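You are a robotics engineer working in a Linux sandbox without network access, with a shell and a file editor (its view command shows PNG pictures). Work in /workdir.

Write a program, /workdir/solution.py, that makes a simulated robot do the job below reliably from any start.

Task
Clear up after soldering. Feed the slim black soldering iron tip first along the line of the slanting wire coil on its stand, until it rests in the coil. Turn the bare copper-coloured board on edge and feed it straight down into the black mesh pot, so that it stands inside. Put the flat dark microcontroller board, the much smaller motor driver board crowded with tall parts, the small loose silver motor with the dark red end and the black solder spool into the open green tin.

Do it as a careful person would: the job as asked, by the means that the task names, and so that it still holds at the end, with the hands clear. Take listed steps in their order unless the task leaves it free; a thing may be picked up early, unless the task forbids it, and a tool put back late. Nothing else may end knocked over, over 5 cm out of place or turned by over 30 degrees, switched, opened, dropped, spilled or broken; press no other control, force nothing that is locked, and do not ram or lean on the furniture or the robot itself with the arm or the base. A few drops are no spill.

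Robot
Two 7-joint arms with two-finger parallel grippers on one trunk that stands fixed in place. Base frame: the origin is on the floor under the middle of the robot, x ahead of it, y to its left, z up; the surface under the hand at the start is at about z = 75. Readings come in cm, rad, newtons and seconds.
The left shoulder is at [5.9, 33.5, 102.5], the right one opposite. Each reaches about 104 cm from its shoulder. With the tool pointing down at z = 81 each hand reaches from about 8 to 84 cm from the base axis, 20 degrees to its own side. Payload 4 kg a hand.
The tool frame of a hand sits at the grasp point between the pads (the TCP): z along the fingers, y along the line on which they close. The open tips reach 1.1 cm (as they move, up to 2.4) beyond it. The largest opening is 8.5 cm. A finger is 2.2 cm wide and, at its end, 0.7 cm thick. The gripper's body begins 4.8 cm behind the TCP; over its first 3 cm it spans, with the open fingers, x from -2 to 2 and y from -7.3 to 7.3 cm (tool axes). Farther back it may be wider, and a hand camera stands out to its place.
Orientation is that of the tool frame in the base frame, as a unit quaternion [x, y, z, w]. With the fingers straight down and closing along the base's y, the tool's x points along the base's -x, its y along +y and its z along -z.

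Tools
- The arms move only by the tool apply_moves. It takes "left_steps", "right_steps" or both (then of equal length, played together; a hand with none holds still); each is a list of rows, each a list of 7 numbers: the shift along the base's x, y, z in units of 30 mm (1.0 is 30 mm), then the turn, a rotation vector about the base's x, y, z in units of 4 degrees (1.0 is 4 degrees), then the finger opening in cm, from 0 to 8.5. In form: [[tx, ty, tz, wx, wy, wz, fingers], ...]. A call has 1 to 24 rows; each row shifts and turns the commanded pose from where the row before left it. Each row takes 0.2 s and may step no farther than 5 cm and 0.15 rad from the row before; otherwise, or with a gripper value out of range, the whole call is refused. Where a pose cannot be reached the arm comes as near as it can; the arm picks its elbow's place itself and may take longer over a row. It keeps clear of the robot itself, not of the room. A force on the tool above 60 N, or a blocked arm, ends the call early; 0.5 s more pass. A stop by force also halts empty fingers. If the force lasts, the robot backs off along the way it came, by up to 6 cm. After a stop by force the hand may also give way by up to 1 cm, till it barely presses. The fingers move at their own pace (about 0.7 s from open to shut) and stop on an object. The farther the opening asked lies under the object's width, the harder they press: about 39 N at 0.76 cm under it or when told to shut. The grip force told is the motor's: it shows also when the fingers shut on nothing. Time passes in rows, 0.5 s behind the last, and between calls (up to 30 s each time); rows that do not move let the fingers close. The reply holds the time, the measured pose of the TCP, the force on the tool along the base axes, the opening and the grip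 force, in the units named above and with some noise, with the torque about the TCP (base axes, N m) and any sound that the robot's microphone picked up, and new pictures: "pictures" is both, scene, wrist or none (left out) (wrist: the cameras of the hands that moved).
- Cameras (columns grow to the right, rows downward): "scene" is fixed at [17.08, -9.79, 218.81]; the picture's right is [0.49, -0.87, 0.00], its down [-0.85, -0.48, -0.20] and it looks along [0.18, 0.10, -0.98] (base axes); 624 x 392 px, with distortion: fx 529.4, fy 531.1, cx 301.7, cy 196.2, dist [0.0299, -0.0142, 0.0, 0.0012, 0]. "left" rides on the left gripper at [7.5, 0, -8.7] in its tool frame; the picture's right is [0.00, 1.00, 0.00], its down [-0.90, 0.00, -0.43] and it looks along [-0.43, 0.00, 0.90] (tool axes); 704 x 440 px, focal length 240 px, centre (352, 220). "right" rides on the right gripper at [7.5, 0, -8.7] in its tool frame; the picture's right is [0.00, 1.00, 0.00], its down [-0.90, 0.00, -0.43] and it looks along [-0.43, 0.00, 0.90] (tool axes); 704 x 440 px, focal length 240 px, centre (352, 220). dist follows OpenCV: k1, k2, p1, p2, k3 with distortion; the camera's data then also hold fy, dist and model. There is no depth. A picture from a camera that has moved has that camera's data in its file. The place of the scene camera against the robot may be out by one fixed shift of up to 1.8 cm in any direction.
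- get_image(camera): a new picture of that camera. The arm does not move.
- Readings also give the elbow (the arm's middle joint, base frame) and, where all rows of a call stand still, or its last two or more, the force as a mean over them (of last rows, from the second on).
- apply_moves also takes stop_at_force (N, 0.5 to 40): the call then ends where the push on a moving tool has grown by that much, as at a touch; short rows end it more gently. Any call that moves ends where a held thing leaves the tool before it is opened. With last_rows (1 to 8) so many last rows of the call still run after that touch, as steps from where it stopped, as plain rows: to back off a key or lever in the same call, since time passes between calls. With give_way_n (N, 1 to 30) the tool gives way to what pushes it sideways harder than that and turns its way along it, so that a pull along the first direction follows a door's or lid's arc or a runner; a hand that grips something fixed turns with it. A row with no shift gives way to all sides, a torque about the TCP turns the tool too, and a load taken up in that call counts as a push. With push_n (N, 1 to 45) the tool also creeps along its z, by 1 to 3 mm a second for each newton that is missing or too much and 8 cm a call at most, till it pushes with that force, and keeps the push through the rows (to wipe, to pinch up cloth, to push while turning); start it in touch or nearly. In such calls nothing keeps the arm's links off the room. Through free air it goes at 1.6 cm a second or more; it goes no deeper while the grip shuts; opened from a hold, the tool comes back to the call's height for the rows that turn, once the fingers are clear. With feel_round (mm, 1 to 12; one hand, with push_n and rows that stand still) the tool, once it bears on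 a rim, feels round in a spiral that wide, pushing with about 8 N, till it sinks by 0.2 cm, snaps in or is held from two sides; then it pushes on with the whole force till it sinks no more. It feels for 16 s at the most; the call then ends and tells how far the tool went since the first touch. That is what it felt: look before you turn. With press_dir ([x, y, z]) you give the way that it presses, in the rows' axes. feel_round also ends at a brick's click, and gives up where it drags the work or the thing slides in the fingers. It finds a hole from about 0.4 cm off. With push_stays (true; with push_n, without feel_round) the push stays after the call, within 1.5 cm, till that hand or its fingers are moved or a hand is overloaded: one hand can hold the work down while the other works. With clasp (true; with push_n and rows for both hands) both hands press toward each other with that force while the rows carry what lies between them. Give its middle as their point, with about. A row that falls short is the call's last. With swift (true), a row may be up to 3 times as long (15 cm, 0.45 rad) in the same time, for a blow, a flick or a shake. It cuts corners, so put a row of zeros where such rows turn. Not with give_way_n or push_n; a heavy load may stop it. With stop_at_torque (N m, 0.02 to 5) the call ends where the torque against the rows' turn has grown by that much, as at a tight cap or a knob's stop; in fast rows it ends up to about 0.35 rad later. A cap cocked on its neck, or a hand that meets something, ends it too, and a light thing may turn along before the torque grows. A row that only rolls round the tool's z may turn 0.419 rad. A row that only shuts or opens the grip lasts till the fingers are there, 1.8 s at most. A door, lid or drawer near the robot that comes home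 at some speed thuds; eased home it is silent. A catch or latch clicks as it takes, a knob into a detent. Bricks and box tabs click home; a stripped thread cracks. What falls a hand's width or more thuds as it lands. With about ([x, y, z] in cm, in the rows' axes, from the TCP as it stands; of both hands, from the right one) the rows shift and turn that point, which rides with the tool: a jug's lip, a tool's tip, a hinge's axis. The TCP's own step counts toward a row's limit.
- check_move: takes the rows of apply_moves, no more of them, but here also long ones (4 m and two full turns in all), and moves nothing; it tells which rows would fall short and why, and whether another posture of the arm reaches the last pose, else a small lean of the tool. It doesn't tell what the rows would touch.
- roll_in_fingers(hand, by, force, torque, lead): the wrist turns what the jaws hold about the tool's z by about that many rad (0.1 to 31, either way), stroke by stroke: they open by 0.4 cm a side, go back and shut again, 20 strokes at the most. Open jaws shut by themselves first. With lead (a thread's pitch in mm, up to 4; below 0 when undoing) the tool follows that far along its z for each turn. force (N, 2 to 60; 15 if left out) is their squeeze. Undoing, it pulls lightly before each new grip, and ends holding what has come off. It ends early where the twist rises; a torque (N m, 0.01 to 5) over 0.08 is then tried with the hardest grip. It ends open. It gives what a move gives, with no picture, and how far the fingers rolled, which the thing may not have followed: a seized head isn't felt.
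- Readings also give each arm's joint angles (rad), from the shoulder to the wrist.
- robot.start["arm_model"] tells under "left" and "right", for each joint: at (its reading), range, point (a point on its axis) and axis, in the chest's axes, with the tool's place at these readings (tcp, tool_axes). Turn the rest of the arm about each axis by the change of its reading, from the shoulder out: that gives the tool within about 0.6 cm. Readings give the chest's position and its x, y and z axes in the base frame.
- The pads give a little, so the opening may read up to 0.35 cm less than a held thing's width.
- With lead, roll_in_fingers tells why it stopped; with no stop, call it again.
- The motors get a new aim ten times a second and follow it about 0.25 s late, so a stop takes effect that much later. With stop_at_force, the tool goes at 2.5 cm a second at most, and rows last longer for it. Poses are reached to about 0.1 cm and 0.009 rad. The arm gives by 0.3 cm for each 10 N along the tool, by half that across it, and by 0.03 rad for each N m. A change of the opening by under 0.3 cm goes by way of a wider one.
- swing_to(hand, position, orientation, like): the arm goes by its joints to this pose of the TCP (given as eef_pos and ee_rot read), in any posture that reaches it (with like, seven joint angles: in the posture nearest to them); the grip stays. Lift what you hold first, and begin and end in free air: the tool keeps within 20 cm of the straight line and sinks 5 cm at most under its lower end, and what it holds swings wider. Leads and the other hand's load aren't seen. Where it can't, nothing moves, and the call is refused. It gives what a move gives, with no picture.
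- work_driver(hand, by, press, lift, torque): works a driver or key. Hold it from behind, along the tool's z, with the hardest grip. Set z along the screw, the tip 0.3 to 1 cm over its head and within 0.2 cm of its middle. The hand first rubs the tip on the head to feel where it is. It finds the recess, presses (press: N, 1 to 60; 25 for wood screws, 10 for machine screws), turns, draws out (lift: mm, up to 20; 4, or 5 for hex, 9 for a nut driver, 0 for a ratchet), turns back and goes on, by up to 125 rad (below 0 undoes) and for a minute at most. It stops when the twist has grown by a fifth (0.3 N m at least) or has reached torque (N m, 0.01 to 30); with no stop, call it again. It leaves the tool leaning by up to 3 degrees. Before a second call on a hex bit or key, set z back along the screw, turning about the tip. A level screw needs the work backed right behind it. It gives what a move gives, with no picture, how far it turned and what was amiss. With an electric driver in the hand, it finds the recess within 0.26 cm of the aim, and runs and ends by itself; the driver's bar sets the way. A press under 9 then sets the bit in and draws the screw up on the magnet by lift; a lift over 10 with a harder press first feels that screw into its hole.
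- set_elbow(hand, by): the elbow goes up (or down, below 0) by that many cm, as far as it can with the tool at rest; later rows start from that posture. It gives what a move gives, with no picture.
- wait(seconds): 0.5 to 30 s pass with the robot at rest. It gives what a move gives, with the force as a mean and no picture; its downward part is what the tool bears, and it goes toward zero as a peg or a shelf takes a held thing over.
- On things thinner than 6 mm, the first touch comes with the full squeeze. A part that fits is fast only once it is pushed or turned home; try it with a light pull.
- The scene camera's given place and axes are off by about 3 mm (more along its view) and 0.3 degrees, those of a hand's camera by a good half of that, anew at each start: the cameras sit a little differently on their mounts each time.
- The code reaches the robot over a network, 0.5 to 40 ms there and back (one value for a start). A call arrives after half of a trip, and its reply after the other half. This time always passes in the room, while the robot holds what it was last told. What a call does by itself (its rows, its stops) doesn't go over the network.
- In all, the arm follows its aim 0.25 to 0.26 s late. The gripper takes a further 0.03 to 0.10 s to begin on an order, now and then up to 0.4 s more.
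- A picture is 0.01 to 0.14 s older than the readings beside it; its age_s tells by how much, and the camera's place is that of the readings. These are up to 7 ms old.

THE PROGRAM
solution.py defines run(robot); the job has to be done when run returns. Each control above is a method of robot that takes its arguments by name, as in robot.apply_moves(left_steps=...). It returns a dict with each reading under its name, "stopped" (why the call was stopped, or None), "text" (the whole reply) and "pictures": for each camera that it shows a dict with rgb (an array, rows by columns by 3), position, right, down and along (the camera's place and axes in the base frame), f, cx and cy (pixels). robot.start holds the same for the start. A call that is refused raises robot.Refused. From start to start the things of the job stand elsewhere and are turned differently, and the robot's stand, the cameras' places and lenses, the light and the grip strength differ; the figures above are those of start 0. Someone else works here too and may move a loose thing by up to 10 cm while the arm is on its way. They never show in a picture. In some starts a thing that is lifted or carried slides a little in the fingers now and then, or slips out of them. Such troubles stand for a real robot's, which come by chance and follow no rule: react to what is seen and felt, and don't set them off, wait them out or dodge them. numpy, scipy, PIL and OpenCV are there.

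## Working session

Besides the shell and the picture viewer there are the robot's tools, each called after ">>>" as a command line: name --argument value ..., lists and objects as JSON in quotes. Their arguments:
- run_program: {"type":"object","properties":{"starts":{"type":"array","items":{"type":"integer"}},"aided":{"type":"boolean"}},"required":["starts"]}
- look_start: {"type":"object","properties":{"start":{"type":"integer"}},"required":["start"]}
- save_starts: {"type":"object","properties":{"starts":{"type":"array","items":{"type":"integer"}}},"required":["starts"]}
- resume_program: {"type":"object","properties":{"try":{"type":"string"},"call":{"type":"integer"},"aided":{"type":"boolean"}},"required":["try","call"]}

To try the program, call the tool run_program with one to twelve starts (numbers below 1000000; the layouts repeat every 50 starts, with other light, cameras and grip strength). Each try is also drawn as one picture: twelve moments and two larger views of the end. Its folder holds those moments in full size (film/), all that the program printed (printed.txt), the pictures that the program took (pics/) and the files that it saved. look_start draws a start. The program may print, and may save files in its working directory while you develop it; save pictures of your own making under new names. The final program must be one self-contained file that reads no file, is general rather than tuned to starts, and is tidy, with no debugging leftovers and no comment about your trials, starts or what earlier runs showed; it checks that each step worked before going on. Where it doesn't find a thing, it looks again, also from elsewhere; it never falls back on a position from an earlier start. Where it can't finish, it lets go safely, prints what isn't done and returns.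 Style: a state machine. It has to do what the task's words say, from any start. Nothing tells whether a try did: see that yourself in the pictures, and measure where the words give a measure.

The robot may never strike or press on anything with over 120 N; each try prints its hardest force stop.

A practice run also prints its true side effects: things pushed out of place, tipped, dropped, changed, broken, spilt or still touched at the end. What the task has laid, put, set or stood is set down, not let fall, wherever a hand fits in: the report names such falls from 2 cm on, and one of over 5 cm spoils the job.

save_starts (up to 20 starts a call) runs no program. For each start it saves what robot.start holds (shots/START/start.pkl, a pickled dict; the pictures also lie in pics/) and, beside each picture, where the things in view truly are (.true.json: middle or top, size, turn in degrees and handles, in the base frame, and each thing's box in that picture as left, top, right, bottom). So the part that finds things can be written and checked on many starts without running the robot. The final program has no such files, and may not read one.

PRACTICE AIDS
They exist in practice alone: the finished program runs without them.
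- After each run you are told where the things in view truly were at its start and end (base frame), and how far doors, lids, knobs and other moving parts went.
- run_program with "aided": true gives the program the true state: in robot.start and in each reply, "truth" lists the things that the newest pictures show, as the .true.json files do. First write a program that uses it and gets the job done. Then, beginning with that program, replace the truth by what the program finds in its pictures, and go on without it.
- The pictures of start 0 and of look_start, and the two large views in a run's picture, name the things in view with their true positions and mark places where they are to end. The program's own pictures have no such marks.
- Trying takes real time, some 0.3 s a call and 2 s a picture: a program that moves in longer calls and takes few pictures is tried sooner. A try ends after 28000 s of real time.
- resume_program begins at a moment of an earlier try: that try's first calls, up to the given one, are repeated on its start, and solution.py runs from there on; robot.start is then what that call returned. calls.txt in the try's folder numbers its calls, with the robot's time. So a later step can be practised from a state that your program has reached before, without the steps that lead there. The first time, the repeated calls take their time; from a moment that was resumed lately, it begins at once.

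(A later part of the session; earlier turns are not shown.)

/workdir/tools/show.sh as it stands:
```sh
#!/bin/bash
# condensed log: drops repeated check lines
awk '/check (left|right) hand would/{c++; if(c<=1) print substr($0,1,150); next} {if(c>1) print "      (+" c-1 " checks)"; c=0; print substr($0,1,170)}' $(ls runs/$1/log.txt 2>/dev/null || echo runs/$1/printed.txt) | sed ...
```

>>> run_program --starts '[421,430,429,402,425,409,411,424,433,437]' --aided true

```text
start 421: the program ran to its end; ended at 530 s after 403 calls; force stops 0; side effects: none; picture: runs/052_start421/film.png
truly, at the start (base frame, cm): cordless soldering iron middle [48.8, -8.8, 75.6], turned -90.0 degrees; iron stand coil top [67.0, -6.0, 76.2], turned -90.0 degrees; copper perfboard middle [49.0, -29.1, 75.1], turned 9.0 degrees; pen pot top [65.7, -18.3, 75.4], turned 52.0 degrees; microcontroller board middle [53.8, -18.4, 75.7], turned 36.0 degrees; battery tin top [56.1, 20.8, 75.4], turned 56.0 degrees; motor driver board middle [54.8, -1.7, 76.4], turned -116.0 degrees; small brushed motor middle [66.2, 49.3, 76.2], turned -7.0 degrees; solder spool middle [58.2, 45.7, 76.7], turned -112.0 degrees; battery tin middle [56.1, 20.8, 77.5], turned 56.0 degrees; pen pot middle [65.7, -18.3, 79.9], turned 52.0 degrees; iron stand middle [67.0, -8.0, 78.2], turned -90.0 degrees; anticlockwise propeller middle [73.9, 58.5, 98.0], turned -90.0 degrees
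truly, at the end (base frame, cm): cordless soldering iron middle [66.9, -9.1, 81.1], turned 17.0 degrees; iron stand coil top [67.0, -5.3, 76.2], turned -91.0 degrees; copper perfboard middle [64.8, -17.3, 78.5], turned 42.0 degrees; pen pot top [65.7, -18.3, 75.4], turned 52.0 degrees; microcontroller board middle [55.2, 17.4, 76.1], turned 11.0 degrees; battery tin top [56.1, 20.8, 75.4], turned 56.0 degrees; motor driver board middle [54.0, 23.4, 76.8], turned -24.0 degrees; small brushed motor middle [59.7, 20.9, 76.5], turned -78.0 degrees; solder spool middle [58.3, 25.7, 77.1], turned -43.0 degrees; anticlockwise propeller middle [73.9, 58.5, 98.0], turned -90.0 degrees; battery tin middle [56.1, 20.8, 77.5], turned 56.0 degrees; pen pot middle [65.7, -18.3, 79.9], turned 52.0 degrees
truly, parts that move: front right motor turns from 0 (shut) to 360 (open) degrees: -0 at the start, -0 to -0 on the way, -0 at the end; front left motor turns from 0 (shut) to 360 (open) degrees: 0 at the start, 0 to 0 on the way, 0 at the end; transmitter power switch slides from 0 (shut) to 8 (open) mm: 0 at the start, 0 to 0 on the way, 0 at the end; roll trim slider slides from -8 (shut) to 8 (open) mm: -0 at the start, -0 to -0 on the way, -0 at the end; pitch stick turns from 0 (shut) to 24 (open) degrees: 0 at the start, 0 to 0 on the way, 0 at the end; sprung minus contact slides from 0 (shut) to 5 (open) mm: -0 at the start, -0 to -0 on the way, -0 at the end; kitchen scale tare button slides from 0 (shut) to 2 (open) mm: -0 at the start, -0 to -0 on the way, -0 at the end; iron power switch slides from 0 (shut) to 6 (open) mm: 0 at the start, 0 to 0 on the way, 0 at the end
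setbacks {'iron': 2, 'board': 1} done 6 cpu 45

start 430: the program ran to its end; ended at 434 s after 303 calls; force stops 0; side effects: none; picture: runs/052_start430/film.png
truly, at the start (base frame, cm): cordless soldering iron middle [43.8, -3.8, 75.6], turned -90.0 degrees; iron stand coil top [62.0, -1.0, 76.2], turned -90.0 degrees; copper perfboard middle [51.1, 1.6, 75.1], turned 170.0 degrees; pen pot top [51.8, -14.7, 75.4], turned 155.0 degrees; microcontroller board middle [48.0, 10.0, 75.7], turned -90.0 degrees; battery tin top [46.4, 21.6, 75.4], turned -6.0 degrees; motor driver board middle [65.6, 6.0, 76.4], turned -89.0 degrees; small brushed motor middle [46.1, 34.9, 76.2], turned 136.0 degrees; solder spool middle [55.7, 57.3, 76.7], turned -132.0 degrees; pen pot middle [51.8, -14.7, 79.9], turned 155.0 degrees; iron stand middle [62.0, -3.0, 78.2], turned -90.0 degrees; data cable middle [72.6, -11.2, 75.3]; battery tin middle [46.4, 21.6, 77.5], turned -6.0 degrees; usb plug middle [77.3, -6.2, 75.4], turned 17.0 degrees; anticlockwise propeller middle [68.9, 63.5, 98.0], turned -90.0 degrees; bench brush middle [75.0, -41.0, 76.4], turned -80.0 degrees
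truly, at the end (base frame, cm): cordless soldering iron middle [61.9, -4.0, 81.1], turned 17.0 degrees; iron stand coil top [61.9, -0.2, 76.2], turned -89.0 degrees; copper perfboard middle [51.9, -15.1, 78.7], turned -180.0 degrees; pen pot top [51.8, -14.7, 75.4], turned 155.0 degrees; microcontroller board middle [49.2, 22.2, 76.1], turned 39.0 degrees; battery tin top [46.4, 21.6, 75.4], turned -6.0 degrees; motor driver board middle [44.4, 17.8, 76.8], turned 174.0 degrees; small brushed motor middle [44.5, 26.5, 76.5], turned -7.0 degrees; solder spool middle [40.6, 22.3, 77.1], turned 98.0 degrees; battery tin middle [46.4, 21.6, 77.5], turned -6.0 degrees; anticlockwise propeller middle [68.9, 63.5, 98.0], turned -90.0 degrees; pen pot middle [51.8, -14.7, 79.9], turned 155.0 degrees
truly, parts that move: transmitter power switch slides from 0 (shut) to 8 (open) mm: 0 at the start, 0 to 0 on the way, 0 at the end; front right motor turns from 0 (shut) to 360 (open) degrees: -0 at the start, -0 to -0 on the way, -0 at the end; front left motor turns from 0 (shut) to 360 (open) degrees: 0 at the start, 0 to 0 on the way, 0 at the end; roll trim slider slides from -8 (shut) to 8 (open) mm: -0 at the start, -0 to -0 on the way, -0 at the end; yaw trim slider slides from -8 (shut) to 8 (open) mm: -0 at the start, -0 to -0 on the way, -0 at the end; pitch stick turns from 0 (shut) to 24 (open) degrees: 0 at the start, 0 to 0 on the way, 0 at the end; kitchen scale tare button slides from 0 (shut) to 2 (open) mm: -0 at the start, -0 to -0 on the way, -0 at the end; sprung minus contact slides from 0 (shut) to 5 (open) mm: -0 at the start, -0 to -0 on the way, -0 at the end
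setbacks {} done 6 cpu 40

start 429: the program ran to its end; ended at 650 s after 458 calls; force stops 0; side effects: none; picture: runs/052_start429/film.png
truly, at the start (base frame, cm): cordless soldering iron middle [48.8, -8.8, 75.6], turned -90.0 degrees; iron stand coil top [67.0, -6.0, 76.2], turned -90.0 degrees; copper perfboard middle [56.8, -19.8, 75.1], turned 127.0 degrees; pen pot top [70.1, -54.7, 75.4], turned -175.0 degrees; microcontroller board middle [55.1, 10.9, 75.7], turned -176.0 degrees; battery tin top [54.6, 27.5, 75.4], turned 49.0 degrees; motor driver board middle [64.9, -1.2, 76.4], turned -91.0 degrees; small brushed motor middle [52.6, 53.2, 76.2], turned -125.0 degrees; solder spool middle [73.5, 23.9, 76.7], turned 160.0 degrees; battery tin middle [54.6, 27.5, 77.5], turned 49.0 degrees; iron stand middle [67.0, -8.0, 78.2], turned -90.0 degrees; anticlockwise propeller middle [73.9, 58.5, 98.0], turned -90.0 degrees; front left motor middle [73.9, 58.5, 94.8], turned to 0.0 degrees (shut 0.0, open 360.0)
truly, at the end (base frame, cm): cordless soldering iron middle [67.2, -8.9, 81.1], turned 18.0 degrees; iron stand coil top [67.1, -5.2, 76.2], turned -89.0 degrees; copper perfboard middle [70.2, -56.6, 78.6], turned -179.0 degrees; microcontroller board middle [52.0, 24.8, 76.1], turned -41.0 degrees; battery tin top [54.6, 27.5, 75.4], turned 49.0 degrees; motor driver board middle [58.2, 27.0, 76.8], turned 122.0 degrees; small brushed motor middle [53.7, 32.4, 76.5], turned 49.0 degrees; solder spool middle [58.5, 31.9, 77.1], turned -148.0 degrees; battery tin middle [54.6, 27.5, 77.5], turned 49.0 degrees; anticlockwise propeller middle [73.9, 58.5, 98.0], turned -90.0 degrees; pen pot middle [70.2, -54.8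, 79.9], turned -176.0 degrees
truly, parts that move: front left motor turns from 0 (shut) to 360 (open) degrees: 0 at the start, 0 to 0 on the way, 0 at the end; front right motor turns from 0 (shut) to 360 (open) degrees: -0 at the start, -0 to -0 on the way, -0 at the end; transmitter power switch slides from 0 (shut) to 8 (open) mm: 0 at the start, 0 to 0 on the way, 0 at the end; roll trim slider slides from -8 (shut) to 8 (open) mm: -0 at the start, -0 to -0 on the way, -0 at the end; pitch stick turns from 0 (shut) to 24 (open) degrees: 0 at the start, 0 to 0 on the way, 0 at the end; sprung minus contact slides from 0 (shut) to 5 (open) mm: -0 at the start, -0 to -0 on the way, -0 at the end; kitchen scale tare button slides from 0 (shut) to 2 (open) mm: -0 at the start, -0 to -0 on the way, -0 at the end; iron power switch slides from 0 (shut) to 6 (open) mm: 0 at the start, 0 to 0 on the way, 0 at the end
setbacks {'board': 1} done 6 cpu 46

start 402: the program ran to its end; ended at 593 s after 429 calls; force stops 0; side effects: none; picture: runs/052_start402/film.png
truly, at the start (base frame, cm): cordless soldering iron middle [38.8, -8.8, 75.6], turned -90.0 degrees; iron stand coil top [57.0, -6.0, 76.2], turned -90.0 degrees; copper perfboard middle [52.7, -24.1, 75.1], turned -108.0 degrees; pen pot top [39.1, -47.6, 75.4], turned 168.0 degrees; microcontroller board middle [46.4, -0.7, 75.7], turned -123.0 degrees; battery tin top [46.8, 22.3, 75.4], turned 130.0 degrees; motor driver board middle [56.8, 3.8, 76.4], turned 168.0 degrees; small brushed motor middle [40.3, 49.3, 76.2], turned -19.0 degrees; solder spool middle [53.5, 52.3, 76.7], turned -167.0 degrees; battery tin middle [46.8, 22.3, 77.5], turned 130.0 degrees; iron stand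 middle [57.0, -8.0, 78.2], turned -90.0 degrees; anticlockwise propeller middle [63.9, 58.5, 98.0], turned -90.0 degrees; front left motor middle [63.9, 58.5, 94.8], turned to 0.0 degrees (shut 0.0, open 360.0); earphone splitter middle [66.6, 32.4, 75.3], turned 165.0 degrees; data cable middle [67.6, -16.2, 75.3]; transmitter power switch middle [74.6, 13.9, 81.0], slid to 0.0 (shut 0.0, open 0.8)
truly, at the end (base frame, cm): cordless soldering iron middle [57.0, -8.8, 81.1], turned 17.0 degrees; iron stand coil top [57.1, -5.1, 76.2], turned -90.0 degrees; copper perfboard middle [41.5, -16.1, 75.1], turned 159.0 degrees; pen pot top [39.0, -47.5, 75.4], turned 167.0 degrees; microcontroller board middle [49.1, 18.8, 76.1], turned -140.0 degrees; battery tin top [46.8, 22.3, 75.4], turned 130.0 degrees; motor driver board middle [49.3, 25.6, 76.8], turned -51.0 degrees; small brushed motor middle [42.3, 22.3, 76.5], turned -50.0 degrees; solder spool middle [43.1, 26.6, 77.1], turned -132.0 degrees; pen pot middle [39.0, -47.5, 79.9], turned 167.0 degrees; anticlockwise propeller middle [63.9, 58.5, 98.0], turned -90.0 degrees; front left motor middle [63.9, 58.5, 94.8], turned to 0.0 degrees (shut 0.0, open 360.0); battery tin middle [46.8, 22.3, 77.5], turned 130.0 degrees; iron power switch middle [56.2, -10.9, 83.3], slid to 0.0 (shut 0.0, open 0.6); earphone splitter middle [66.6, 32.4, 75.3], turned 165.0 degrees; bench brush middle [70.0, -46.0, 76.4], turned -80.0 degrees
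truly, parts that move: front left motor turns from 0 (shut) to 360 (open) degrees: 0 at the start, 0 to 0 on the way, 0 at the end; transmitter power switch slides from 0 (shut) to 8 (open) mm: 0 at the start, 0 to 0 on the way, 0 at the end; pitch stick turns from 0 (shut) to 24 (open) degrees: 0 at the start, 0 to 0 on the way, 0 at the end; front right motor turns from 0 (shut) to 360 (open) degrees: -0 at the start, -0 to -0 on the way, -0 at the end; roll gimbal turns from 0 (shut) to 24 (open) degrees: -0 at the start, -0 to -0 on the way, -0 at the end; right channel knob turns from 0 (shut) to 270 (open) degrees: 0 at the start, 0 to 0 on the way, 0 at the end; pitch trim slider slides from -8 (shut) to 8 (open) mm: -0 at the start, -0 to -0 on the way, -0 at the end; sprung minus contact slides from 0 (shut) to 5 (open) mm: -0 at the start, -0 to -0 on the way, -0 at the end
setbacks {'iron': 1, 'board': 1} done 6 cpu 50

start 425: the program ran to its end; ended at 635 s after 483 calls; force stops 0; side effects: none; picture: runs/052_start425/film.png
truly, at the start (base frame, cm): cordless soldering iron middle [38.8, -13.8, 75.6], turned -90.0 degrees; iron stand coil top [57.0, -11.0, 76.2], turned -90.0 degrees; copper perfboard middle [40.9, -34.2, 75.1], turned -55.0 degrees; pen pot top [51.4, -47.5, 75.4], turned -144.0 degrees; microcontroller board middle [38.3, -3.4, 75.7], turned -64.0 degrees; battery tin top [46.4, 18.4, 75.4], turned -120.0 degrees; motor driver board middle [51.5, -11.8, 76.4], turned -93.0 degrees; small brushed motor middle [39.6, 46.8, 76.2], turned -68.0 degrees; solder spool middle [46.9, 34.0, 76.7], turned 58.0 degrees; iron stand middle [57.0, -13.0, 78.2], turned -90.0 degrees; battery tin middle [46.4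, 18.4, 77.5], turned -120.0 degrees; data cable middle [67.6, -21.2, 75.3]; pen pot middle [51.4, -47.5, 79.9], turned -144.0 degrees; usb plug middle [72.3, -16.2, 75.4], turned 17.0 degrees; transmitter power switch middle [74.6, 8.9, 81.0], slid to 0.0 (shut 0.0, open 0.8); earphone splitter middle [66.6, 27.4, 75.3], turned 165.0 degrees
truly, at the end (base frame, cm): cordless soldering iron middle [57.0, -14.0, 81.1], turned 17.0 degrees; iron stand coil top [57.0, -10.3, 76.2], turned -90.0 degrees; copper perfboard middle [50.9, -50.1, 78.6], turned 1.0 degrees; pen pot top [50.9, -48.3, 75.4], turned -155.0 degrees; microcontroller board middle [44.7, 14.8, 76.1], turned -29.0 degrees; battery tin top [46.4, 18.4, 75.4], turned -120.0 degrees; motor driver board middle [43.5, 21.1, 76.8], turned -122.0 degrees; small brushed motor middle [51.2, 18.8, 76.5], turned -120.0 degrees; solder spool middle [49.1, 23.1, 77.1], turned 69.0 degrees; pen pot middle [50.9, -48.3, 79.9], turned -155.0 degrees; iron power switch middle [56.2, -16.1, 83.3], slid to 0.0 (shut 0.0, open 0.6); battery tin middle [46.4, 18.4, 77.5], turned -120.0 degrees; bench brush middle [70.0, -51.0, 76.4], turned -80.0 degrees; earphone splitter middle [66.6, 27.4, 75.3], turned 165.0 degrees; iron stand middle [57.0, -12.3, 78.2], turned -90.0 degrees
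truly, parts that move: transmitter power switch slides from 0 (shut) to 8 (open) mm: 0 at the start, 0 to 0 on the way, 0 at the end; front left motor turns from 0 (shut) to 360 (open) degrees: 0 at the start, 0 to 0 on the way, 0 at the end; front right motor turns from 0 (shut) to 360 (open) degrees: -0 at the start, -0 to -0 on the way, -0 at the end; pitch stick turns from 0 (shut) to 24 (open) degrees: 0 at the start, 0 to 0 on the way, 0 at the end; yaw trim slider slides from -8 (shut) to 8 (open) mm: -0 at the start, -0 to -0 on the way, -0 at the end; roll trim slider slides from -8 (shut) to 8 (open) mm: -0 at the start, -0 to -0 on the way, -0 at the end; roll gimbal turns from 0 (shut) to 24 (open) degrees: -0 at the start, -0 to -0 on the way, -0 at the end; sprung minus contact slides from 0 (shut) to 5 (open) mm: -0 at the start, -0 to -0 on the way, -0 at the end
setbacks {'board': 3} done 6 cpu 48

start 409: the program ran to its end; ended at 454 s after 342 calls; force stops 0; side effects: none; picture: runs/052_start409/film.png
truly, at the start (base frame, cm): cordless soldering iron middle [48.8, -8.8, 75.6], turned -90.0 degrees; iron stand coil top [67.0, -6.0, 76.2], turned -90.0 degrees; copper perfboard middle [52.3, -37.5, 75.1], turned -150.0 degrees; pen pot top [61.3, -20.0, 75.4], turned -141.0 degrees; microcontroller board middle [50.3, 3.5, 75.7], turned 102.0 degrees; battery tin top [62.4, 19.3, 75.4], turned -14.0 degrees; motor driver board middle [59.6, 1.7, 76.4], turned -93.0 degrees; small brushed motor middle [54.4, 43.9, 76.2], turned 10.0 degrees; solder spool middle [77.4, 24.7, 76.7], turned 17.0 degrees; pen pot middle [61.3, -20.0, 79.9], turned -141.0 degrees; battery tin middle [62.4, 19.3, 77.5], turned -14.0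 degrees; iron stand middle [67.0, -8.0, 78.2], turned -90.0 degrees
truly, at the end (base frame, cm): cordless soldering iron middle [66.9, -8.9, 81.1], turned 15.0 degrees; iron stand coil top [67.0, -5.1, 76.2], turned -90.0 degrees; copper perfboard middle [61.4, -21.4, 78.5], turned -178.0 degrees; pen pot top [61.3, -20.0, 75.4], turned -141.0 degrees; microcontroller board middle [66.3, 18.2, 76.1], turned 76.0 degrees; battery tin top [62.4, 19.3, 75.4], turned -14.0 degrees; motor driver board middle [62.8, 23.8, 76.8], turned -17.0 degrees; small brushed motor middle [60.5, 16.1, 76.5], turned -14.0 degrees; solder spool middle [57.6, 20.7, 77.1], turned 8.0 degrees; pen pot middle [61.3, -20.0, 79.9], turned -141.0 degrees; battery tin middle [62.4, 19.3, 77.5], turned -14.0 degrees
truly, parts that move: transmitter power switch slides from 0 (shut) to 8 (open) mm: 0 at the start, 0 to 0 on the way, 0 at the end; front left motor turns from 0 (shut) to 360 (open) degrees: 0 at the start, 0 to 0 on the way, 0 at the end; yaw trim slider slides from -8 (shut) to 8 (open) mm: -0 at the start, -0 to -0 on the way, -0 at the end; roll trim slider slides from -8 (shut) to 8 (open) mm: -0 at the start, -0 to -0 on the way, -0 at the end; pitch stick turns from 0 (shut) to 24 (open) degrees: 0 at the start, 0 to 0 on the way, 0 at the end; sprung minus contact slides from 0 (shut) to 5 (open) mm: -0 at the start, -0 to -0 on the way, -0 at the end; kitchen scale tare button slides from 0 (shut) to 2 (open) mm: -0 at the start, -0 to -0 on the way, -0 at the end; iron power switch slides from 0 (shut) to 6 (open) mm: 0 at the start, 0 to 0 on the way, 0 at the end
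setbacks {} done 6 cpu 42

start 411: the program ran to its end; ended at 664 s after 479 calls; force stops 0; side effects: none; picture: runs/052_start411/film.png
truly, at the start (base frame, cm): cordless soldering iron middle [48.8, -8.8, 75.6], turned -90.0 degrees; iron stand coil top [67.0, -6.0, 76.2], turned -90.0 degrees; copper perfboard middle [66.4, -30.5, 75.1], turned -63.0 degrees; pen pot top [70.1, -41.7, 75.4], turned 159.0 degrees; microcontroller board middle [50.2, 3.4, 75.7], turned 62.0 degrees; battery tin top [55.0, 28.4, 75.4], turned 103.0 degrees; motor driver board middle [62.5, -16.1, 76.4], turned -61.0 degrees; small brushed motor middle [57.6, 44.0, 76.2], turned 155.0 degrees; solder spool middle [76.9, 24.5, 76.7], turned 70.0 degrees; iron stand middle [67.0, -8.0, 78.2], turned -90.0 degrees; battery tin middle [55.0, 28.4, 77.5], turned 103.0 degrees; pen pot middle [70.1, -41.7, 79.9], turned 159.0 degrees; data cable middle [77.6, -16.2, 75.3]; usb plug middle [82.3, -11.2, 75.4], turned 17.0 degrees
truly, at the end (base frame, cm): cordless soldering iron middle [67.0, -9.0, 81.1], turned 18.0 degrees; iron stand coil top [67.0, -5.2, 76.2], turned -90.0 degrees; copper perfboard middle [70.0, -43.7, 78.6], turned 0.0 degrees; microcontroller board middle [55.9, 24.7, 76.1], turned 14.0 degrees; battery tin top [55.0, 28.4, 75.4], turned 103.0 degrees; motor driver board middle [58.3, 30.9, 76.6], turned 27.0 degrees; small brushed motor middle [51.3, 30.4, 76.5], turned 103.0 degrees; solder spool middle [54.0, 33.9, 77.1], turned 178.0 degrees; battery tin middle [55.0, 28.4, 77.5], turned 103.0 degrees; anticlockwise propeller middle [73.9, 58.5, 98.0], turned -90.0 degrees; front left motor middle [73.9, 58.5, 94.8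], turned to 0.0 degrees (shut 0.0, open 360.0); pen pot middle [70.0, -42.0, 79.9], turned 153.0 degrees
truly, parts that move: front left motor turns from 0 (shut) to 360 (open) degrees: 0 at the start, 0 to 0 on the way, 0 at the end; transmitter power switch slides from 0 (shut) to 8 (open) mm: 0 at the start, 0 to 0 on the way, 0 at the end; yaw trim slider slides from -8 (shut) to 8 (open) mm: -0 at the start, -0 to -0 on the way, -0 at the end; roll trim slider slides from -8 (shut) to 8 (open) mm: -0 at the start, -0 to -0 on the way, -0 at the end; pitch stick turns from 0 (shut) to 24 (open) degrees: 0 at the start, 0 to 0 on the way, 0 at the end; kitchen scale tare button slides from 0 (shut) to 2 (open) mm: -0 at the start, -0 to -0 on the way, -0 at the end; sprung minus contact slides from 0 (shut) to 5 (open) mm: -0 at the start, -0 to -0 on the way, -0 at the end; roll gimbal turns from 0 (shut) to 24 (open) degrees: -0 at the start, -0 to -0 on the way, -0 at the end
setbacks {'board': 1, 'driver': 1} done 6 cpu 58

start 424: the program ran to its end; ended at 808 s after 651 calls; force stops 0; side effects: none; picture: runs/052_start424/film.png
truly, at the start (base frame, cm): cordless soldering iron middle [43.8, -3.8, 75.6], turned -90.0 degrees; iron stand coil top [62.0, -1.0, 76.2], turned -90.0 degrees; copper perfboard middle [62.0, -14.9, 75.1], turned 48.0 degrees; pen pot top [46.0, -18.7, 75.4], turned 10.0 degrees; microcontroller board middle [44.1, 14.9, 75.7], turned 77.0 degrees; battery tin top [61.6, 22.4, 75.4], turned -9.0 degrees; motor driver board middle [48.7, 22.5, 76.4], turned -62.0 degrees; small brushed motor middle [43.1, 57.0, 76.2], turned -88.0 degrees; solder spool middle [43.2, 47.7, 76.7], turned 164.0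 degrees; pen pot middle [46.0, -18.7, 79.9], turned 10.0 degrees; battery tin middle [61.6, 22.4, 77.5], turned -9.0 degrees; anticlockwise propeller middle [68.9, 63.5, 98.0], turned -90.0 degrees; iron power switch middle [40.8, -3.0, 75.3], slid to 0.0 (shut 0.0, open 0.6); earphone splitter middle [71.6, 37.4, 75.3], turned 165.0 degrees; iron stand middle [62.0, -3.0, 78.2], turned -90.0 degrees; clockwise propeller middle [89.1, 38.4, 98.0], turned -90.0 degrees
truly, at the end (base frame, cm): cordless soldering iron middle [62.0, -3.9, 81.1], turned 16.0 degrees; iron stand coil top [61.9, -0.2, 76.2], turned -90.0 degrees; copper perfboard middle [46.0, -20.4, 78.6], turned 0.0 degrees; pen pot top [46.0, -18.7, 75.4], turned 11.0 degrees; microcontroller board middle [65.7, 21.4, 76.1], turned 81.0 degrees; battery tin top [61.6, 22.4, 75.4], turned -9.0 degrees; motor driver board middle [61.4, 26.4, 76.8], turned -13.0 degrees; small brushed motor middle [58.4, 19.5, 76.5], turned 171.0 degrees; solder spool middle [43.0, 47.1, 76.7], turned 167.0 degrees; battery tin middle [61.6, 22.4, 77.5], turned -9.0 degrees; clockwise propeller middle [89.1, 38.4, 98.0], turned -90.0 degrees; transmitter power switch middle [79.6, 18.9, 81.0], slid to 0.0 (shut 0.0, open 0.8); pen pot middle [46.0, -18.7, 79.9], turned 11.0 degrees; earphone splitter middle [71.6, 37.4, 75.3], turned 165.0 degrees; yaw trim slider middle [87.1, 28.9, 81.3], slid to -0.0 (shut -0.8, open 0.8); round data plug middle [79.2, 13.2, 77.1], turned -14.0 degrees
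truly, parts that move: iron power switch slides from 0 (shut) to 6 (open) mm: 0 at the start, 0 to 0 on the way, 0 at the end; pitch stick turns from 0 (shut) to 24 (open) degrees: 0 at the start, 0 to 0 on the way, 0 at the end; front left motor turns from 0 (shut) to 360 (open) degrees: 0 at the start, 0 to 0 on the way, 0 at the end; transmitter power switch slides from 0 (shut) to 8 (open) mm: 0 at the start, 0 to 0 on the way, 0 at the end; roll trim slider slides from -8 (shut) to 8 (open) mm: -0 at the start, -0 to -0 on the way, -0 at the end; yaw trim slider slides from -8 (shut) to 8 (open) mm: -0 at the start, -0 to -0 on the way, -0 at the end; kitchen scale tare button slides from 0 (shut) to 2 (open) mm: -0 at the start, -0 to -0 on the way, -0 at the end; sprung minus contact slides from 0 (shut) to 5 (open) mm: -0 at the start, -0 to -0 on the way, -0 at the end
n look
    picture = self.robot.get_image(camera=self.side)['pictures'][self.side]
              ~~~~~~~~~~~~~~~~~~~~^^^^^^^^^^^^^^^^^^
  File "solution.py", line 2384, in get_image
    s.n+=1; rep=s.note(s.r.get_image(camera=camera)); pic=dict(rep['pictures'][camera]); pic['png']=cv2.imencode('.png',pic.pop('rgb'))[1]
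                ~~~~~~^^^^^^^^^^^^^^^^^^^^^^^^^^^^^^
  File "solution.py", line 2355, in note
    if s.n>LIMIT+(RESUME[0] if RESUME else 0): raise RuntimeError('call limit')
                                               ^^^^^^^^^^^^^^^^^^^^^^^^^^^^^^^^
RuntimeError: call limit

setbacks {'board': 2, 'spool': 7} done 5 cpu 52

start 433: the program ran to its end; ended at 514 s after 399 calls; force stops 0; side effects: none; picture: runs/052_start433/film.png
truly, at the start (base frame, cm): cordless soldering iron middle [43.8, -13.8, 75.6], turned -90.0 degrees; iron stand coil top [62.0, -11.0, 76.2], turned -90.0 degrees; copper perfboard middle [50.6, -37.5, 75.1], turned 167.0 degrees; pen pot top [61.7, -52.7, 75.4], turned 95.0 degrees; microcontroller board middle [53.1, -5.9, 75.7], turned 12.0 degrees; battery tin top [63.7, 14.4, 75.4], turned -9.0 degrees; motor driver board middle [56.1, 2.9, 76.4], turned -147.0 degrees; small brushed motor middle [42.1, 17.0, 76.2], turned 164.0 degrees; solder spool middle [48.1, 22.9, 76.7], turned 36.0 degrees; iron stand middle [62.0, -13.0, 78.2], turned -90.0 degrees; data cable middle [72.6, -21.2, 75.3]; battery tin middle [63.7, 14.4, 77.5], turned -9.0 degrees; pen pot middle [61.7, -52.7, 79.9], turned 95.0 degrees; usb plug middle [77.3, -16.2, 75.4], turned 17.0 degrees
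truly, at the end (base frame, cm): cordless soldering iron middle [62.0, -14.0, 81.1], turned 16.0 degrees; iron stand coil top [61.9, -10.2, 76.2], turned -89.0 degrees; copper perfboard middle [61.7, -54.1, 78.5], turned 179.0 degrees; pen pot top [61.7, -52.7, 75.4], turned 95.0 degrees; microcontroller board middle [68.1, 14.1, 76.1], turned 80.0 degrees; battery tin top [63.7, 14.4, 75.4], turned -9.0 degrees; motor driver board middle [62.2, 10.8, 76.8], turned 174.0 degrees; small brushed motor middle [62.5, 17.7, 76.5], turned 170.0 degrees; solder spool middle [58.5, 15.2, 77.1], turned 25.0 degrees; anticlockwise propeller middle [68.9, 53.5, 98.0], turned -90.0 degrees; front left motor middle [68.9, 53.5, 94.8], turned to 0.0 degrees (shut 0.0, open 360.0); pen pot middle [61.7, -52.7, 79.9], turned 95.0 degrees; iron power switch middle [61.2, -16.0, 83.3], slid to 0.0 (shut 0.0, open 0.6)
truly, parts that move: front left motor turns from 0 (shut) to 360 (open) degrees: 0 at the start, 0 to 0 on the way, 0 at the end; front right motor turns from 0 (shut) to 360 (open) degrees: -0 at the start, -0 to -0 on the way, -0 at the end; transmitter power switch slides from 0 (shut) to 8 (open) mm: 0 at the start, 0 to 0 on the way, 0 at the end; roll trim slider slides from -8 (shut) to 8 (open) mm: -0 at the start, -0 to -0 on the way, -0 at the end; yaw trim slider slides from -8 (shut) to 8 (open) mm: -0 at the start, -0 to -0 on the way, -0 at the end; pitch stick turns from 0 (shut) to 24 (open) degrees: 0 at the start, 0 to 0 on the way, 0 at the end; kitchen scale tare button slides from 0 (shut) to 2 (open) mm: -0 at the start, -0 to -0 on the way, -0 at the end; sprung minus contact slides from 0 (shut) to 5 (open) mm: -0 at the start, -0 to -0 on the way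, -0 at the end
setbacks {'board': 3} done 6 cpu 39

start 437: the program ran to its end; ended at 688 s after 518 calls; force stops 0; side effects: none; picture: runs/052_start437/film.png
truly, at the start (base frame, cm): cordless soldering iron middle [48.8, -13.8, 75.6], turned -90.0 degrees; iron stand coil top [67.0, -11.0, 76.2], turned -90.0 degrees; copper perfboard middle [50.2, -31.1, 75.1], turned -24.0 degrees; pen pot top [64.3, -23.3, 75.4], turned -121.0 degrees; microcontroller board middle [54.4, -7.3, 75.7], turned 137.0 degrees; battery tin top [56.1, 15.2, 75.4], turned -68.0 degrees; motor driver board middle [69.3, 8.6, 76.4], turned 120.0 degrees; small brushed motor middle [64.6, 48.6, 76.2], turned -83.0 degrees; solder spool middle [47.4, 42.7, 76.7], turned 158.0 degrees; battery tin middle [56.1, 15.2, 77.5], turned -68.0 degrees; pen pot middle [64.3, -23.3, 79.9], turned -121.0 degrees; iron stand middle [67.0, -13.0, 78.2], turned -90.0 degrees; anticlockwise propeller middle [73.9, 53.5, 98.0], turned -90.0 degrees; front left motor middle [73.9, 53.5, 94.8], turned to 0.0 degrees (shut 0.0, open 360.0)
truly, at the end (base frame, cm): cordless soldering iron middle [66.9, -14.0, 81.1], turned 18.0 degrees; iron stand coil top [66.9, -10.2, 76.2], turned -89.0 degrees; copper perfboard middle [64.2, -21.8, 78.7], turned 15.0 degrees; pen pot top [64.1, -23.3, 75.4], turned -118.0 degrees; microcontroller board middle [58.0, 11.6, 76.1], turned 21.0 degrees; battery tin top [56.1, 15.2, 75.4], turned -68.0 degrees; motor driver board middle [59.3, 17.6, 76.8], turned -171.0 degrees; small brushed motor middle [52.2, 15.4, 76.5], turned -166.0 degrees; solder spool middle [53.9, 20.4, 77.1], turned 91.0 degrees; anticlockwise propeller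 middle [73.9, 53.5, 98.0], turned -90.0 degrees; front left motor middle [73.9, 53.5, 94.8], turned to 0.0 degrees (shut 0.0, open 360.0); pen pot middle [64.1, -23.3, 79.9], turned -118.0 degrees; battery tin middle [56.1, 15.2, 77.5], turned -68.0 degrees; iron power switch middle [66.1, -16.0, 83.3], slid to 0.0 (shut 0.0, open 0.6)
truly, parts that move: front left motor turns from 0 (shut) to 360 (open) degrees: 0 at the start, 0 to 0 on the way, 0 at the end; transmitter power switch slides from 0 (shut) to 8 (open) mm: 0 at the start, 0 to 0 on the way, 0 at the end; roll trim slider slides from -8 (shut) to 8 (open) mm: -0 at the start, -0 to -0 on the way, -0 at the end; pitch stick turns from 0 (shut) to 24 (open) degrees: 0 at the start, 0 to 0 on the way, 0 at the end; sprung minus contact slides from 0 (shut) to 5 (open) mm: -0 at the start, -0 to -0 on the way, -0 at the end; iron power switch slides from 0 (shut) to 6 (open) mm: 0 at the start, 0 to 0 on the way, 0 at the end; bind button slides from 0 (shut) to 2 (open) mm: -0 at the start, -0 to -0 on the way, -0 at the end
setbacks {'board': 3} done 6 cpu 45
```

```bash
cd /workdir; tools/show.sh 052_start402 | sed -n '/feed_board/,/take_part/p' | cut -c1-160 | head -50; echo; tools/show.sh 052_start424 | sed -n '/take_part spool/,$p' | cut -c1-160 | head -90; grep -n LIMIT src/z_dev.py | cut -c1-60
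```

```text
[204] feed_board board/board t=265.1 cpu=31
   [210] spot r2.5 v1 pot#2 0.61 seen 0.79 [ 39.19 -47.73  75.  ] 1 err [ 0.09 -0.13] -0.1
   TRUTH copper perfboard [39.1, -47.9, 87.7] -> [39.0, -48.7, 78.4] -176.0 65
   SOUND 0.0], [0.0, 0.0, 1.0]] heard: thud
   [215] fingers right 0.80 w0.81 g0.0 F[-0.2, -0.5, 0.9] p[ 39.15 -47.85  92.25] z[ 0.01 -0.   -1.  ] az0
   TRUTH copper perfboard [39.0, -48.7, 78.4] -> [39.1, -47.6, 77.4] -177.0 37
   [216] fingers right 0.80 w0.81 g0.0 F[0.1, -0.1, -0.4] p[ 39.15 -47.85  92.24] z[ 0.01 -0.   -1.  ] az0
[217] check_board board/board t=285.7 cpu=31
   [226] spot r2.5 v3 pot#2 0.56 seen 0.99 [ 39.05 -47.57  75.  ] 2 err [-0.05  0.03] 0.3
   [226] lean True True
board: the board has slid down in the pot
[226] recover board/board t=293.7 cpu=31
[227] take_pot board/board t=295.7 cpu=31
   [230] spot r2.5 v1 None
   [230] spot r14 v1 None
   [237] spot r2.5 v2 pot#2 0.55 seen 0.99 [ 39.05 -47.53  75.  ] -0 err [-0.05  0.07] -0.1
   [240] spot r2.5 v1 None
   [240] spot r14 v1 None
   [243] spot r2.5 v1 None
   [243] spot r14 v1 None
   [249] fingers right -0.65 w0.72 g25.1 F[-0.4, 0.7, -0.5] p[ 42.22 -49.49  85.46] z[-0.49 -0.51 -0.7 ] az46
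   TRUTH copper perfboard [39.0, -47.4, 77.5] -> [39.1, -47.4, 81.6] -178.0 36
   [250] HELD pot off [-0.07 -0.06 -0.12] 1.0 w 0.72 z 79.1
[250] tip_pot board/board t=321.8 cpu=32
   TRUTH copper perfboard [48.8, -7.2, 83.8] -> [41.5, -16.1, 75.1] 159.0 0
[255] return_pot board/board t=338.6 cpu=33
   [262] 354.6 right STOP p[42.23, -49.5, 85.47] F[-0.3, 0.0, 0.1] w0.72
   [263] fingers right 1.32 w1.33 g0.1 F[0.9, 0.1, -0.2] p[ 42.2  -49.41  85.46] z[-0.5  -0.51 -0.7 ] az46
[264] find_lost board/board t=358.4 cpu=33
   [274] spot r2.5 v3 pot#2 0.65 seen 0.99 [ 38.99 -47.39  75.  ] 2 err [-0.01  0.11] -0.1
   [274] lean True False
[274] check_board board/board t=370.4 cpu=34
   [283] spot r2.5 v3 pot#2 0.65 seen 0.99 [ 38.99 -47.37  75.  ] 1 err [-0.01  0.13] -0.0
   [283] lean True False
[283] take_part controller/controller t=380.9 cpu=34

[443] take_part spool/spool t=624.8 cpu=45
   [446] spot r2.5 v1 spool#8 0.88 seen 0.97 [43.23 47.71 75.  ] 5 err [0.03 0.01] 0.4
   [449] spot r2.5 v1 spool#8 0.69 seen 0.96 [43.66 47.77 75.  ] -6 err [0.46 0.07] 0.2
   [458] fingers left 3.10 w4.28 g30.4 F[0.7, -0.8, -0.2] p[43.76 47.77 77.43] z[-0.  0. -1.] az2
   [459] HELD spool off [-0.61  0.7   4.11] -0.1 w 0.0 z 79.1
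   [459] 644.9 left stopped in row 6 (left hand): the held thing left the tool;  p[43.68, 47.81, 81.54] F[0.7, 0.1, -0.1] w0.0
spool: the spool left the fingers
[460] recover spool/spool t=646.0 cpu=46
[461] find_lost spool/spool t=648.0 cpu=46
   [544] spot r3 v2 spool#8 0.40 seen 0.99 [55.04 18.77 75.4 ] 1 err [ 12.04 -28.33] -0.4
spool: the spool is not to be found
[544] recover spool/spool t=715.1 cpu=49
   [621] spot r3 v2 spool#8 0.41 seen 0.99 [55.02 18.79 75.4 ] 0 err [ 12.02 -28.31] 0.1
spool: the spool is not to be found
[621] recover spool/spool t=784.4 cpu=52
   [624] Q left [-1.8  0.3 -1.5  1.8  0.3  1.1  0.2] [39.5, 48.97, 105.9]
   [638] Q left [-2.2 -0.3 -2.3  1.6 -0.2  1.1 -0. ] [50.72, 21.5, 105.72]
   [642] Q left [-2.8 -0.3 -2.2  1.6 -0.4  1.2  0.6] [50.74, 43.51, 105.77]
   [650] Q left [-2.3 -0.5 -2.   1.4 -0.6  1.2  0.4] [60.35, 26.99, 108.27]
Traceback (most recent call last):
  File "solution.py", line 2428, in run
    else: job.run()
          ~~~~~~~^^
  File "solution.py", line 1617, in run
    state = state()
  File "solution.py", line 2055, in choose
    self.seek_everywhere(self.step)
    ~~~~~~~~~~~~~~~~~~~~^^^^^^^^^^^
  File "solution.py", line 1731, in seek_everywhere
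    evidence = Evidence(sum(self.scan_bench().values(), []), WORK_AREA, 6)
                            ~~~~~~~~~~~~~~~^^
  File "solution.py", line 1704, in scan_bench
    views[hand] = self.scan(hand, [(x, y * hand.sign, z, pitch) for x, z, pitch, ys in SURVEY_ROWS for y in ys])
                  ~~~~~~~~~^^^^^^^^^^^^^^^^^^^^^^^^^^^^^^^^^^^^^^^^^^^^^^^^^^^^^^^^^^^^^^^^^^^^^^^^^^^^^^^^^^^^^
  File "solution.py", line 1697, in scan
    views.append(hand.look())
                 ~~~~~~~~~^^
  File "solution.py", line 1149, in look
    picture = self.robot.get_image(camera=self.side)['pictures'][self.side]
              ~~~~~~~~~~~~~~~~~~~~^^^^^^^^^^^^^^^^^^
  File "solution.py", line 2384, in get_image
    s.n+=1; rep=s.note(s.r.get_image(camera=camera)); pic=dict(rep['pictures'][camera]); pic['png']=cv2.imencode('.png',pic.pop('rgb'))[1]
                ~~~~~~^^^^^^^^^^^^^^^^^^^^^^^^^^^^^^
  File "solution.py", line 2355, in note
    if s.n>LIMIT+(RESUME[0] if RESUME else 0): raise RuntimeError('call limit')
                                               ^^^^^^^^^^^^^^^^^^^^^^^^^^^^^^^^
RuntimeError: call limit

END copper perfboard [46.0, -20.4, 78.6] 0.0 76
END cordless soldering iron [62.0, -3.9, 81.1] 16.0 37
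6:RESUME=None; LIMIT=650
25:        if s.n>LIMIT+(RESUME[0] if RESUME else 0): raise 
```

```bash
cd /workdir; cat tools/views.py; grep -n "def refined" -A22 src/c_vision.py | cut -c1-160; grep -n "class Match" -A36 src/c_vision.py | cut -c1-160; grep -n "class Sight" -A60 src/c_vision.py | cut -c1-160; grep -n "SHADED_BOARD_MARKS" -A4 src/b_models.py | cut -c1-170; grep -n "def hide" -A14 src/c_vision.py
```

```text
import glob,pickle,cv2,numpy as np
import solution as S
from tools.plan import Fake
def entries(run):
    return [x for f in sorted(glob.glob(f'/workdir/runs/{run}/log*.pkl')) for x in pickle.load(open(f,'rb'))]
def view(s,like=None):
    like=like or s; pic=dict(s['pic']); pic['rgb']=cv2.imdecode(pic['png'],1); l=s['load']
    return S.View(pic,S.Pose(*like['mount']),like['colour'],s['width'],l and S.Load(S.MODELS[l[0]],S.Pose(l[1],l[2]),l[3]))
def job(run,call):
    sn=pickle.load(open(f'/workdir/runs/{run}/snaps.pkl','rb')); k=max(c for c in sn if c<=call); j=S.Job(Fake()); S.restore(j,sn[k][1]); return j
def first_views(E):
    last={c:[e for e in E if e['cam']==c][-1] for c in ('left','right')}
    return [view(e,last[e['cam']]) for e in E[:32]]
279:def refined(match, views, per_cm, **options):
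280-    """A match fitted anew to these views."""
281-    (x, y, z), half = match.pose.p, match.model.radius + 3
282-    evidence = Evidence(views, (x - half, y - half, x + half, y + half), per_cm)
283-    return evidence.polish(match.model, x, y, match.pose.yaw, z, **options)
284-
285-
286-class Sight:
287-    """Cues in one picture, for a thing that doesn't lie level."""
288-
289-    def __init__(self, view, point):
290-        self.view = view
291-        per_cm = view.K[0, 0] / view.pose.local(point)[2]
292-        self.cues = cue_maps(view.image, view.past_fingers, per_cm) | {'seen': np.float32(view.past_fingers)}
293-
294-    def values(self, marks, pose):
295-        values = []
296-        for mark in marks:
297-            points = np.column_stack([mark.points, np.full(len(mark.points), mark.z)])
298-            pixels = self.view.project(pose.apply(points))
299-
300-            def at(cue):
301-                return ndimage.map_coordinates(self.cues[cue], pixels.T[::-1], order=1)
139:class Match:
140-    model: Model
141-    pose: Pose
142-    score: float
143-    seen: float = 1.0                           # the share of the thing that was in view
144-
145-    @property
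146-    def odds(self):
147-        return self.score / self.model.sure
148-
149-    @property
150-    def sure(self):
151-        return self.odds >= 1
152-
153-    def turn_from(self, other):
154-        return wrap(self.pose.yaw - other.pose.yaw, self.model.period) if self.model.period else 0.0
155-
156-    def offset(self, other):
157-        """How far the thing's ends have moved since another match."""
158-        if self.model is not other.model:
159-            return np.inf
160-        return self.pose.gap(other.pose)[0] + abs(np.radians(self.turn_from(other))) * max(self.model.size) / 2
161-
162-
163-def combine(marks, values):
164-    """Weighted geometric mean over the expected marks, lowered by those that should be absent."""
165-    norm = sum(m.weight for m in marks if not m.absent)
166-    logs = [m.weight * np.log(np.clip(1 - v if m.absent else v + 0.02, 0.02, 1)) for m, v in zip(marks, values)]
167-    return np.exp(sum(logs) / norm)
168-
169-
170-def climb(score, start, step):
171-    """The nearest peak of a function of a few variables."""
172-    simplex = np.vstack([start, start + step * np.eye(len(start))])
173-    best = minimize(lambda v: -score(v), start, method='Nelder-Mead',
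174-                    options=dict(initial_simplex=simplex, xatol=0.004, fatol=1e-4))
175-    return best.x, -best.fun
286:class Sight:
287-    """Cues in one picture, for a thing that doesn't lie level."""
288-
289-    def __init__(self, view, point):
290-        self.view = view
291-        per_cm = view.K[0, 0] / view.pose.local(point)[2]
292-        self.cues = cue_maps(view.image, view.past_fingers, per_cm) | {'seen': np.float32(view.past_fingers)}
293-
294-    def values(self, marks, pose):
295-        values = []
296-        for mark in marks:
297-            points = np.column_stack([mark.points, np.full(len(mark.points), mark.z)])
298-            pixels = self.view.project(pose.apply(points))
299-
300-            def at(cue):
301-                return ndimage.map_coordinates(self.cues[cue], pixels.T[::-1], order=1)
302-
303-            value = at(mark.cue)
304-            if mark.normals is not None:
305-                along = np.column_stack([-np.sin(mark.normals), np.cos(mark.normals), 0 * mark.normals])
306-                du, dv = (self.view.project(pose.apply(points + 0.05 * along)) - pixels).T
307-                double = 2 * np.arctan2(du, -dv)
308-                value = value * np.cos(double) + at('edge45') * np.sin(double)
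309-            seen = at('seen')
310-            values.append(value @ seen / max(seen.sum(), 0.2 * len(seen)))
311-        return values
312-
313-    def score(self, marks, pose):
314-        return float(combine(marks, self.values(marks, pose)))
315-
316-    def facing(self, pose):
317-        """The pose of the iron or its coil, rolled about its line until the marks face the camera."""
318-        middle = pose.apply(SHOULDER * UP)
319-        y = unit(np.cross(self.view.pose.p - middle, pose.R[:, 0]))
320-        R = np.column_stack([pose.R[:, 0], y, np.cross(pose.R[:, 0], y)])
321-        return Pose(middle - R @ (SHOULDER * UP), R)
322-
323-    def shift(self, marks, pose):
324-        """The level shift from this pose at which the marks show best, and how well they do."""
325-        def score(v):
326-            return self.score(marks, pose.shifted([*v, 0])) * ramp(np.hypot(*v), 1.8, 1.2)
327-
328-        best, top = climb(score, np.array(max(itertools.product(np.linspace(-0.8, 0.8, 9), repeat=2), key=score)), 0.1)
329-        return np.array([*best, 0]), top
330-
331-
332-def stereo_points(views, top=104.0):
333-    """Points on whatever rises from the bench, where neighbouring views agree on its height."""
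334-    shrink = np.array([[0.5, 0, -0.25], [0, 0.5, -0.25], [0, 0, 1]])
335-    small = [cv2.resize(v.image.mean(axis=2)[:236], None, fx=0.5, fy=0.5, interpolation=cv2.INTER_AREA) for v in views]
336-    size = small[0].shape[::-1]
337-
338-    def local(x):
339-        return cv2.blur(x, (5, 5))
340-
341-    points = []
342-    for view, image in zip(views, small):
343-        near = np.argsort([np.linalg.norm(v.pose.p - view.pose.p) for v in views])[1:6]
344-        eye = view.pose.p[2]
345-        heights = eye - 1 / np.linspace(1 / (eye - BENCH + 3), 1 / (eye - top), 150)
346-        mean = local(image)
213:SHADED_BOARD_MARKS = (patch('coloured', 0.08, [(-2.3, 2.3, -3.1, 3.1)]),
214-                      border('coloured', 0.08, 2.2, 3.0),
215-                      border('coloured', 0.08, 3.0, 4.1, 2, absent=True))
33:    def hide(self, mask, points, margin):
34-        hull = cv2.convexHull(np.clip(self.project(points), -3000, 3000).astype(np.int32))
35-        cv2.fillConvexPoly(mask, hull, 0)
36-        cv2.polylines(mask, [hull], True, 0, 2 * margin)
37-
38-    def project(self, points):
39-        q = self.pose.local(points) @ self.K.T
40-        return q[..., :2] / np.maximum(q[..., 2:], 1e-3)
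41-
42-    def rays(self, pixels, pose=None):
43-        return np.column_stack([pixels, np.ones(len(pixels))]) @ np.linalg.inv(self.K).T @ (pose or self.pose).R.T
44-
45-    def hit(self, pixels, z, pose=None):
46-        """Where the rays through these pixels meet a level plane."""
47-        pose = pose or self.pose
```

```bash
cd /workdir; grep -n "get_image" runs/052_start402/calls.txt | awk -F'[: ]' '$2>264 && $2<284 {printf "%s ",$2}'; python3 -m tools.pp 052_start402:270,272,274 | head -3; grep -n "def features" -A50 src/c_vision.py | cut -c1-160 | head -70
```

```text
268 271 274 277 280 283 
```

```bash
cd /workdir; python3 -m tools.pp 052_start402:268,271,274,220,223,226 | head -3; grep -n "def cue_maps" -A50 src/c_vision.py | cut -c1-160 | head -90; grep -n "def polish" -A26 src/c_vision.py | cut -c1-160
```

```text
109:def cue_maps(image, trust, per_cm):
110-    """How much each cell of a flattened picture looks like each of the things' materials."""
111-    def top_hat(x, width):
112-        side = int(width * per_cm) | 1
113-        return cv2.morphologyEx(x, cv2.MORPH_TOPHAT, np.ones((side, side), np.uint8))
114-
115-    light = cv2.transform(image, np.full((1, 3), 1 / 3))
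116-    soft = cv2.GaussianBlur(image, (0, 0), 0.06 * per_cm)
117-    a, b = soft[..., 0] - soft[..., 1], soft[..., 2] - soft[..., 1]
118-    smooth = cv2.GaussianBlur(light, (0, 0), 0.05 * per_cm + 0.2)
119-    gx, gy = (cv2.Scharr(smooth, cv2.CV_32F, *d) for d in ((1, 0), (0, 1)))
120-    energy = gx * gx + gy * gy
121-    quiet = max(np.median(energy[trust > 0][::3]), 1e-6)
122-    edge = energy + 8 * quiet
123-    chroma = cv2.magnitude(a, b)
124-    return {
125-        'edge': (gx * gx - gy * gy) / edge,
126-        'edge45': 2 * gx * gy / edge,
127-        'busy': ramp(np.sqrt(energy) * per_cm / 32, 0.4, 1.6),
128-        'green': ramp(-a, 0.06, 0.14) * ramp(-b, 0.12, 0.25),
129-        'copper': ramp(a, 0.08, 0.18) * ramp(-b, 0.2, 0.32) * ramp(light, 0.45, 0.8),
130-        'blue': ramp(b - a, 0.06, 0.18) * ramp(b, -0.1, -0.02),
131-        'red': ramp(a, 0.08, 0.3) * ramp(a + b, 0.0, 0.15),
132-        'brass': ramp(top_hat(a - b, 2.4), 0.12, 0.45) * ramp(a - b, 0.1, 0.35),
133-        'white': ramp(top_hat(light, 3.4), 0.3, 0.8) * ramp(light, 0.2, 0.6) * ramp(chroma, 0.3, 0.18),
134-        'dark': ramp(light, 0.75, 0.3),
135-        'coloured': ramp(chroma, 0.15, 0.3)}
136-
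137-
138-@dataclass(frozen=True)
139-class Match:
140-    model: Model
141-    pose: Pose
142-    score: float
143-    seen: float = 1.0                           # the share of the thing that was in view
144-
145-    @property
146-    def odds(self):
147-        return self.score / self.model.sure
148-
149-    @property
150-    def sure(self):
151-        return self.odds >= 1
152-
153-    def turn_from(self, other):
154-        return wrap(self.pose.yaw - other.pose.yaw, self.model.period) if self.model.period else 0.0
155-
156-    def offset(self, other):
157-        """How far the thing's ends have moved since another match."""
158-        if self.model is not other.model:
159-            return np.inf
228:    def polish(self, model, x, y, yaw, floor, thorough=False, stiffness=0.01):
229-        """The best match near this pose; a thorough search also tries the poses round it and the thing turned about."""
230-        lever = np.radians(model.radius)
231-        start = np.array([x, y, yaw * lever])
232-
233-        def score(v):
234-            values = self.values(model, v[0], v[1], v[2] / lever, floor)[0]
235-            return combine(model.marks, values) * (1 - stiffness * np.sum((v - start)[:2] ** 2))
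236-
237-        starts = [start]
238-        for about in np.arange(0, model.period, 180) if thorough else ():
239-            nearby = start + (0, 0, about * lever) + 0.35 * (np.array(list(np.ndindex(3, 3, 3))) - 1)
240-            starts += sorted(nearby, key=score)[-2:]
241-        (x, y, turned), top = max((climb(score, v, 0.15) for v in starts), key=lambda peak: peak[1])
242-        seen = np.mean(self.values(model, x, y, turned / lever, floor)[1])
243-        return Match(model, standing(x, y, turned / lever, floor), float(top), float(seen))
244-
245-    def search(self, model, floor=BENCH, count=1, allowed=None):
246-        """The best matches of a model, the best first."""
247-        skip = max(1, round(self.grid.per_cm / 4))
248-        per_cm = self.grid.per_cm / skip
249-        xs, ys = np.meshgrid(self.grid.xs[::skip], self.grid.ys[::skip])
250-        pad = int(model.radius * per_cm) + 2
251-        coarse = {(cue, mark.z): np.pad(cv2.GaussianBlur(image, (0, 0), 0.4 * skip)[::skip, ::skip], pad)
252-                  for mark in model.marks for cue, image in self.plane(floor + mark.z).items() if cue.startswith(mark.cue)}
253-        steps = max(1, int(np.radians(model.period) * model.radius / 0.6))
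254-        best = best_yaw = 0
```

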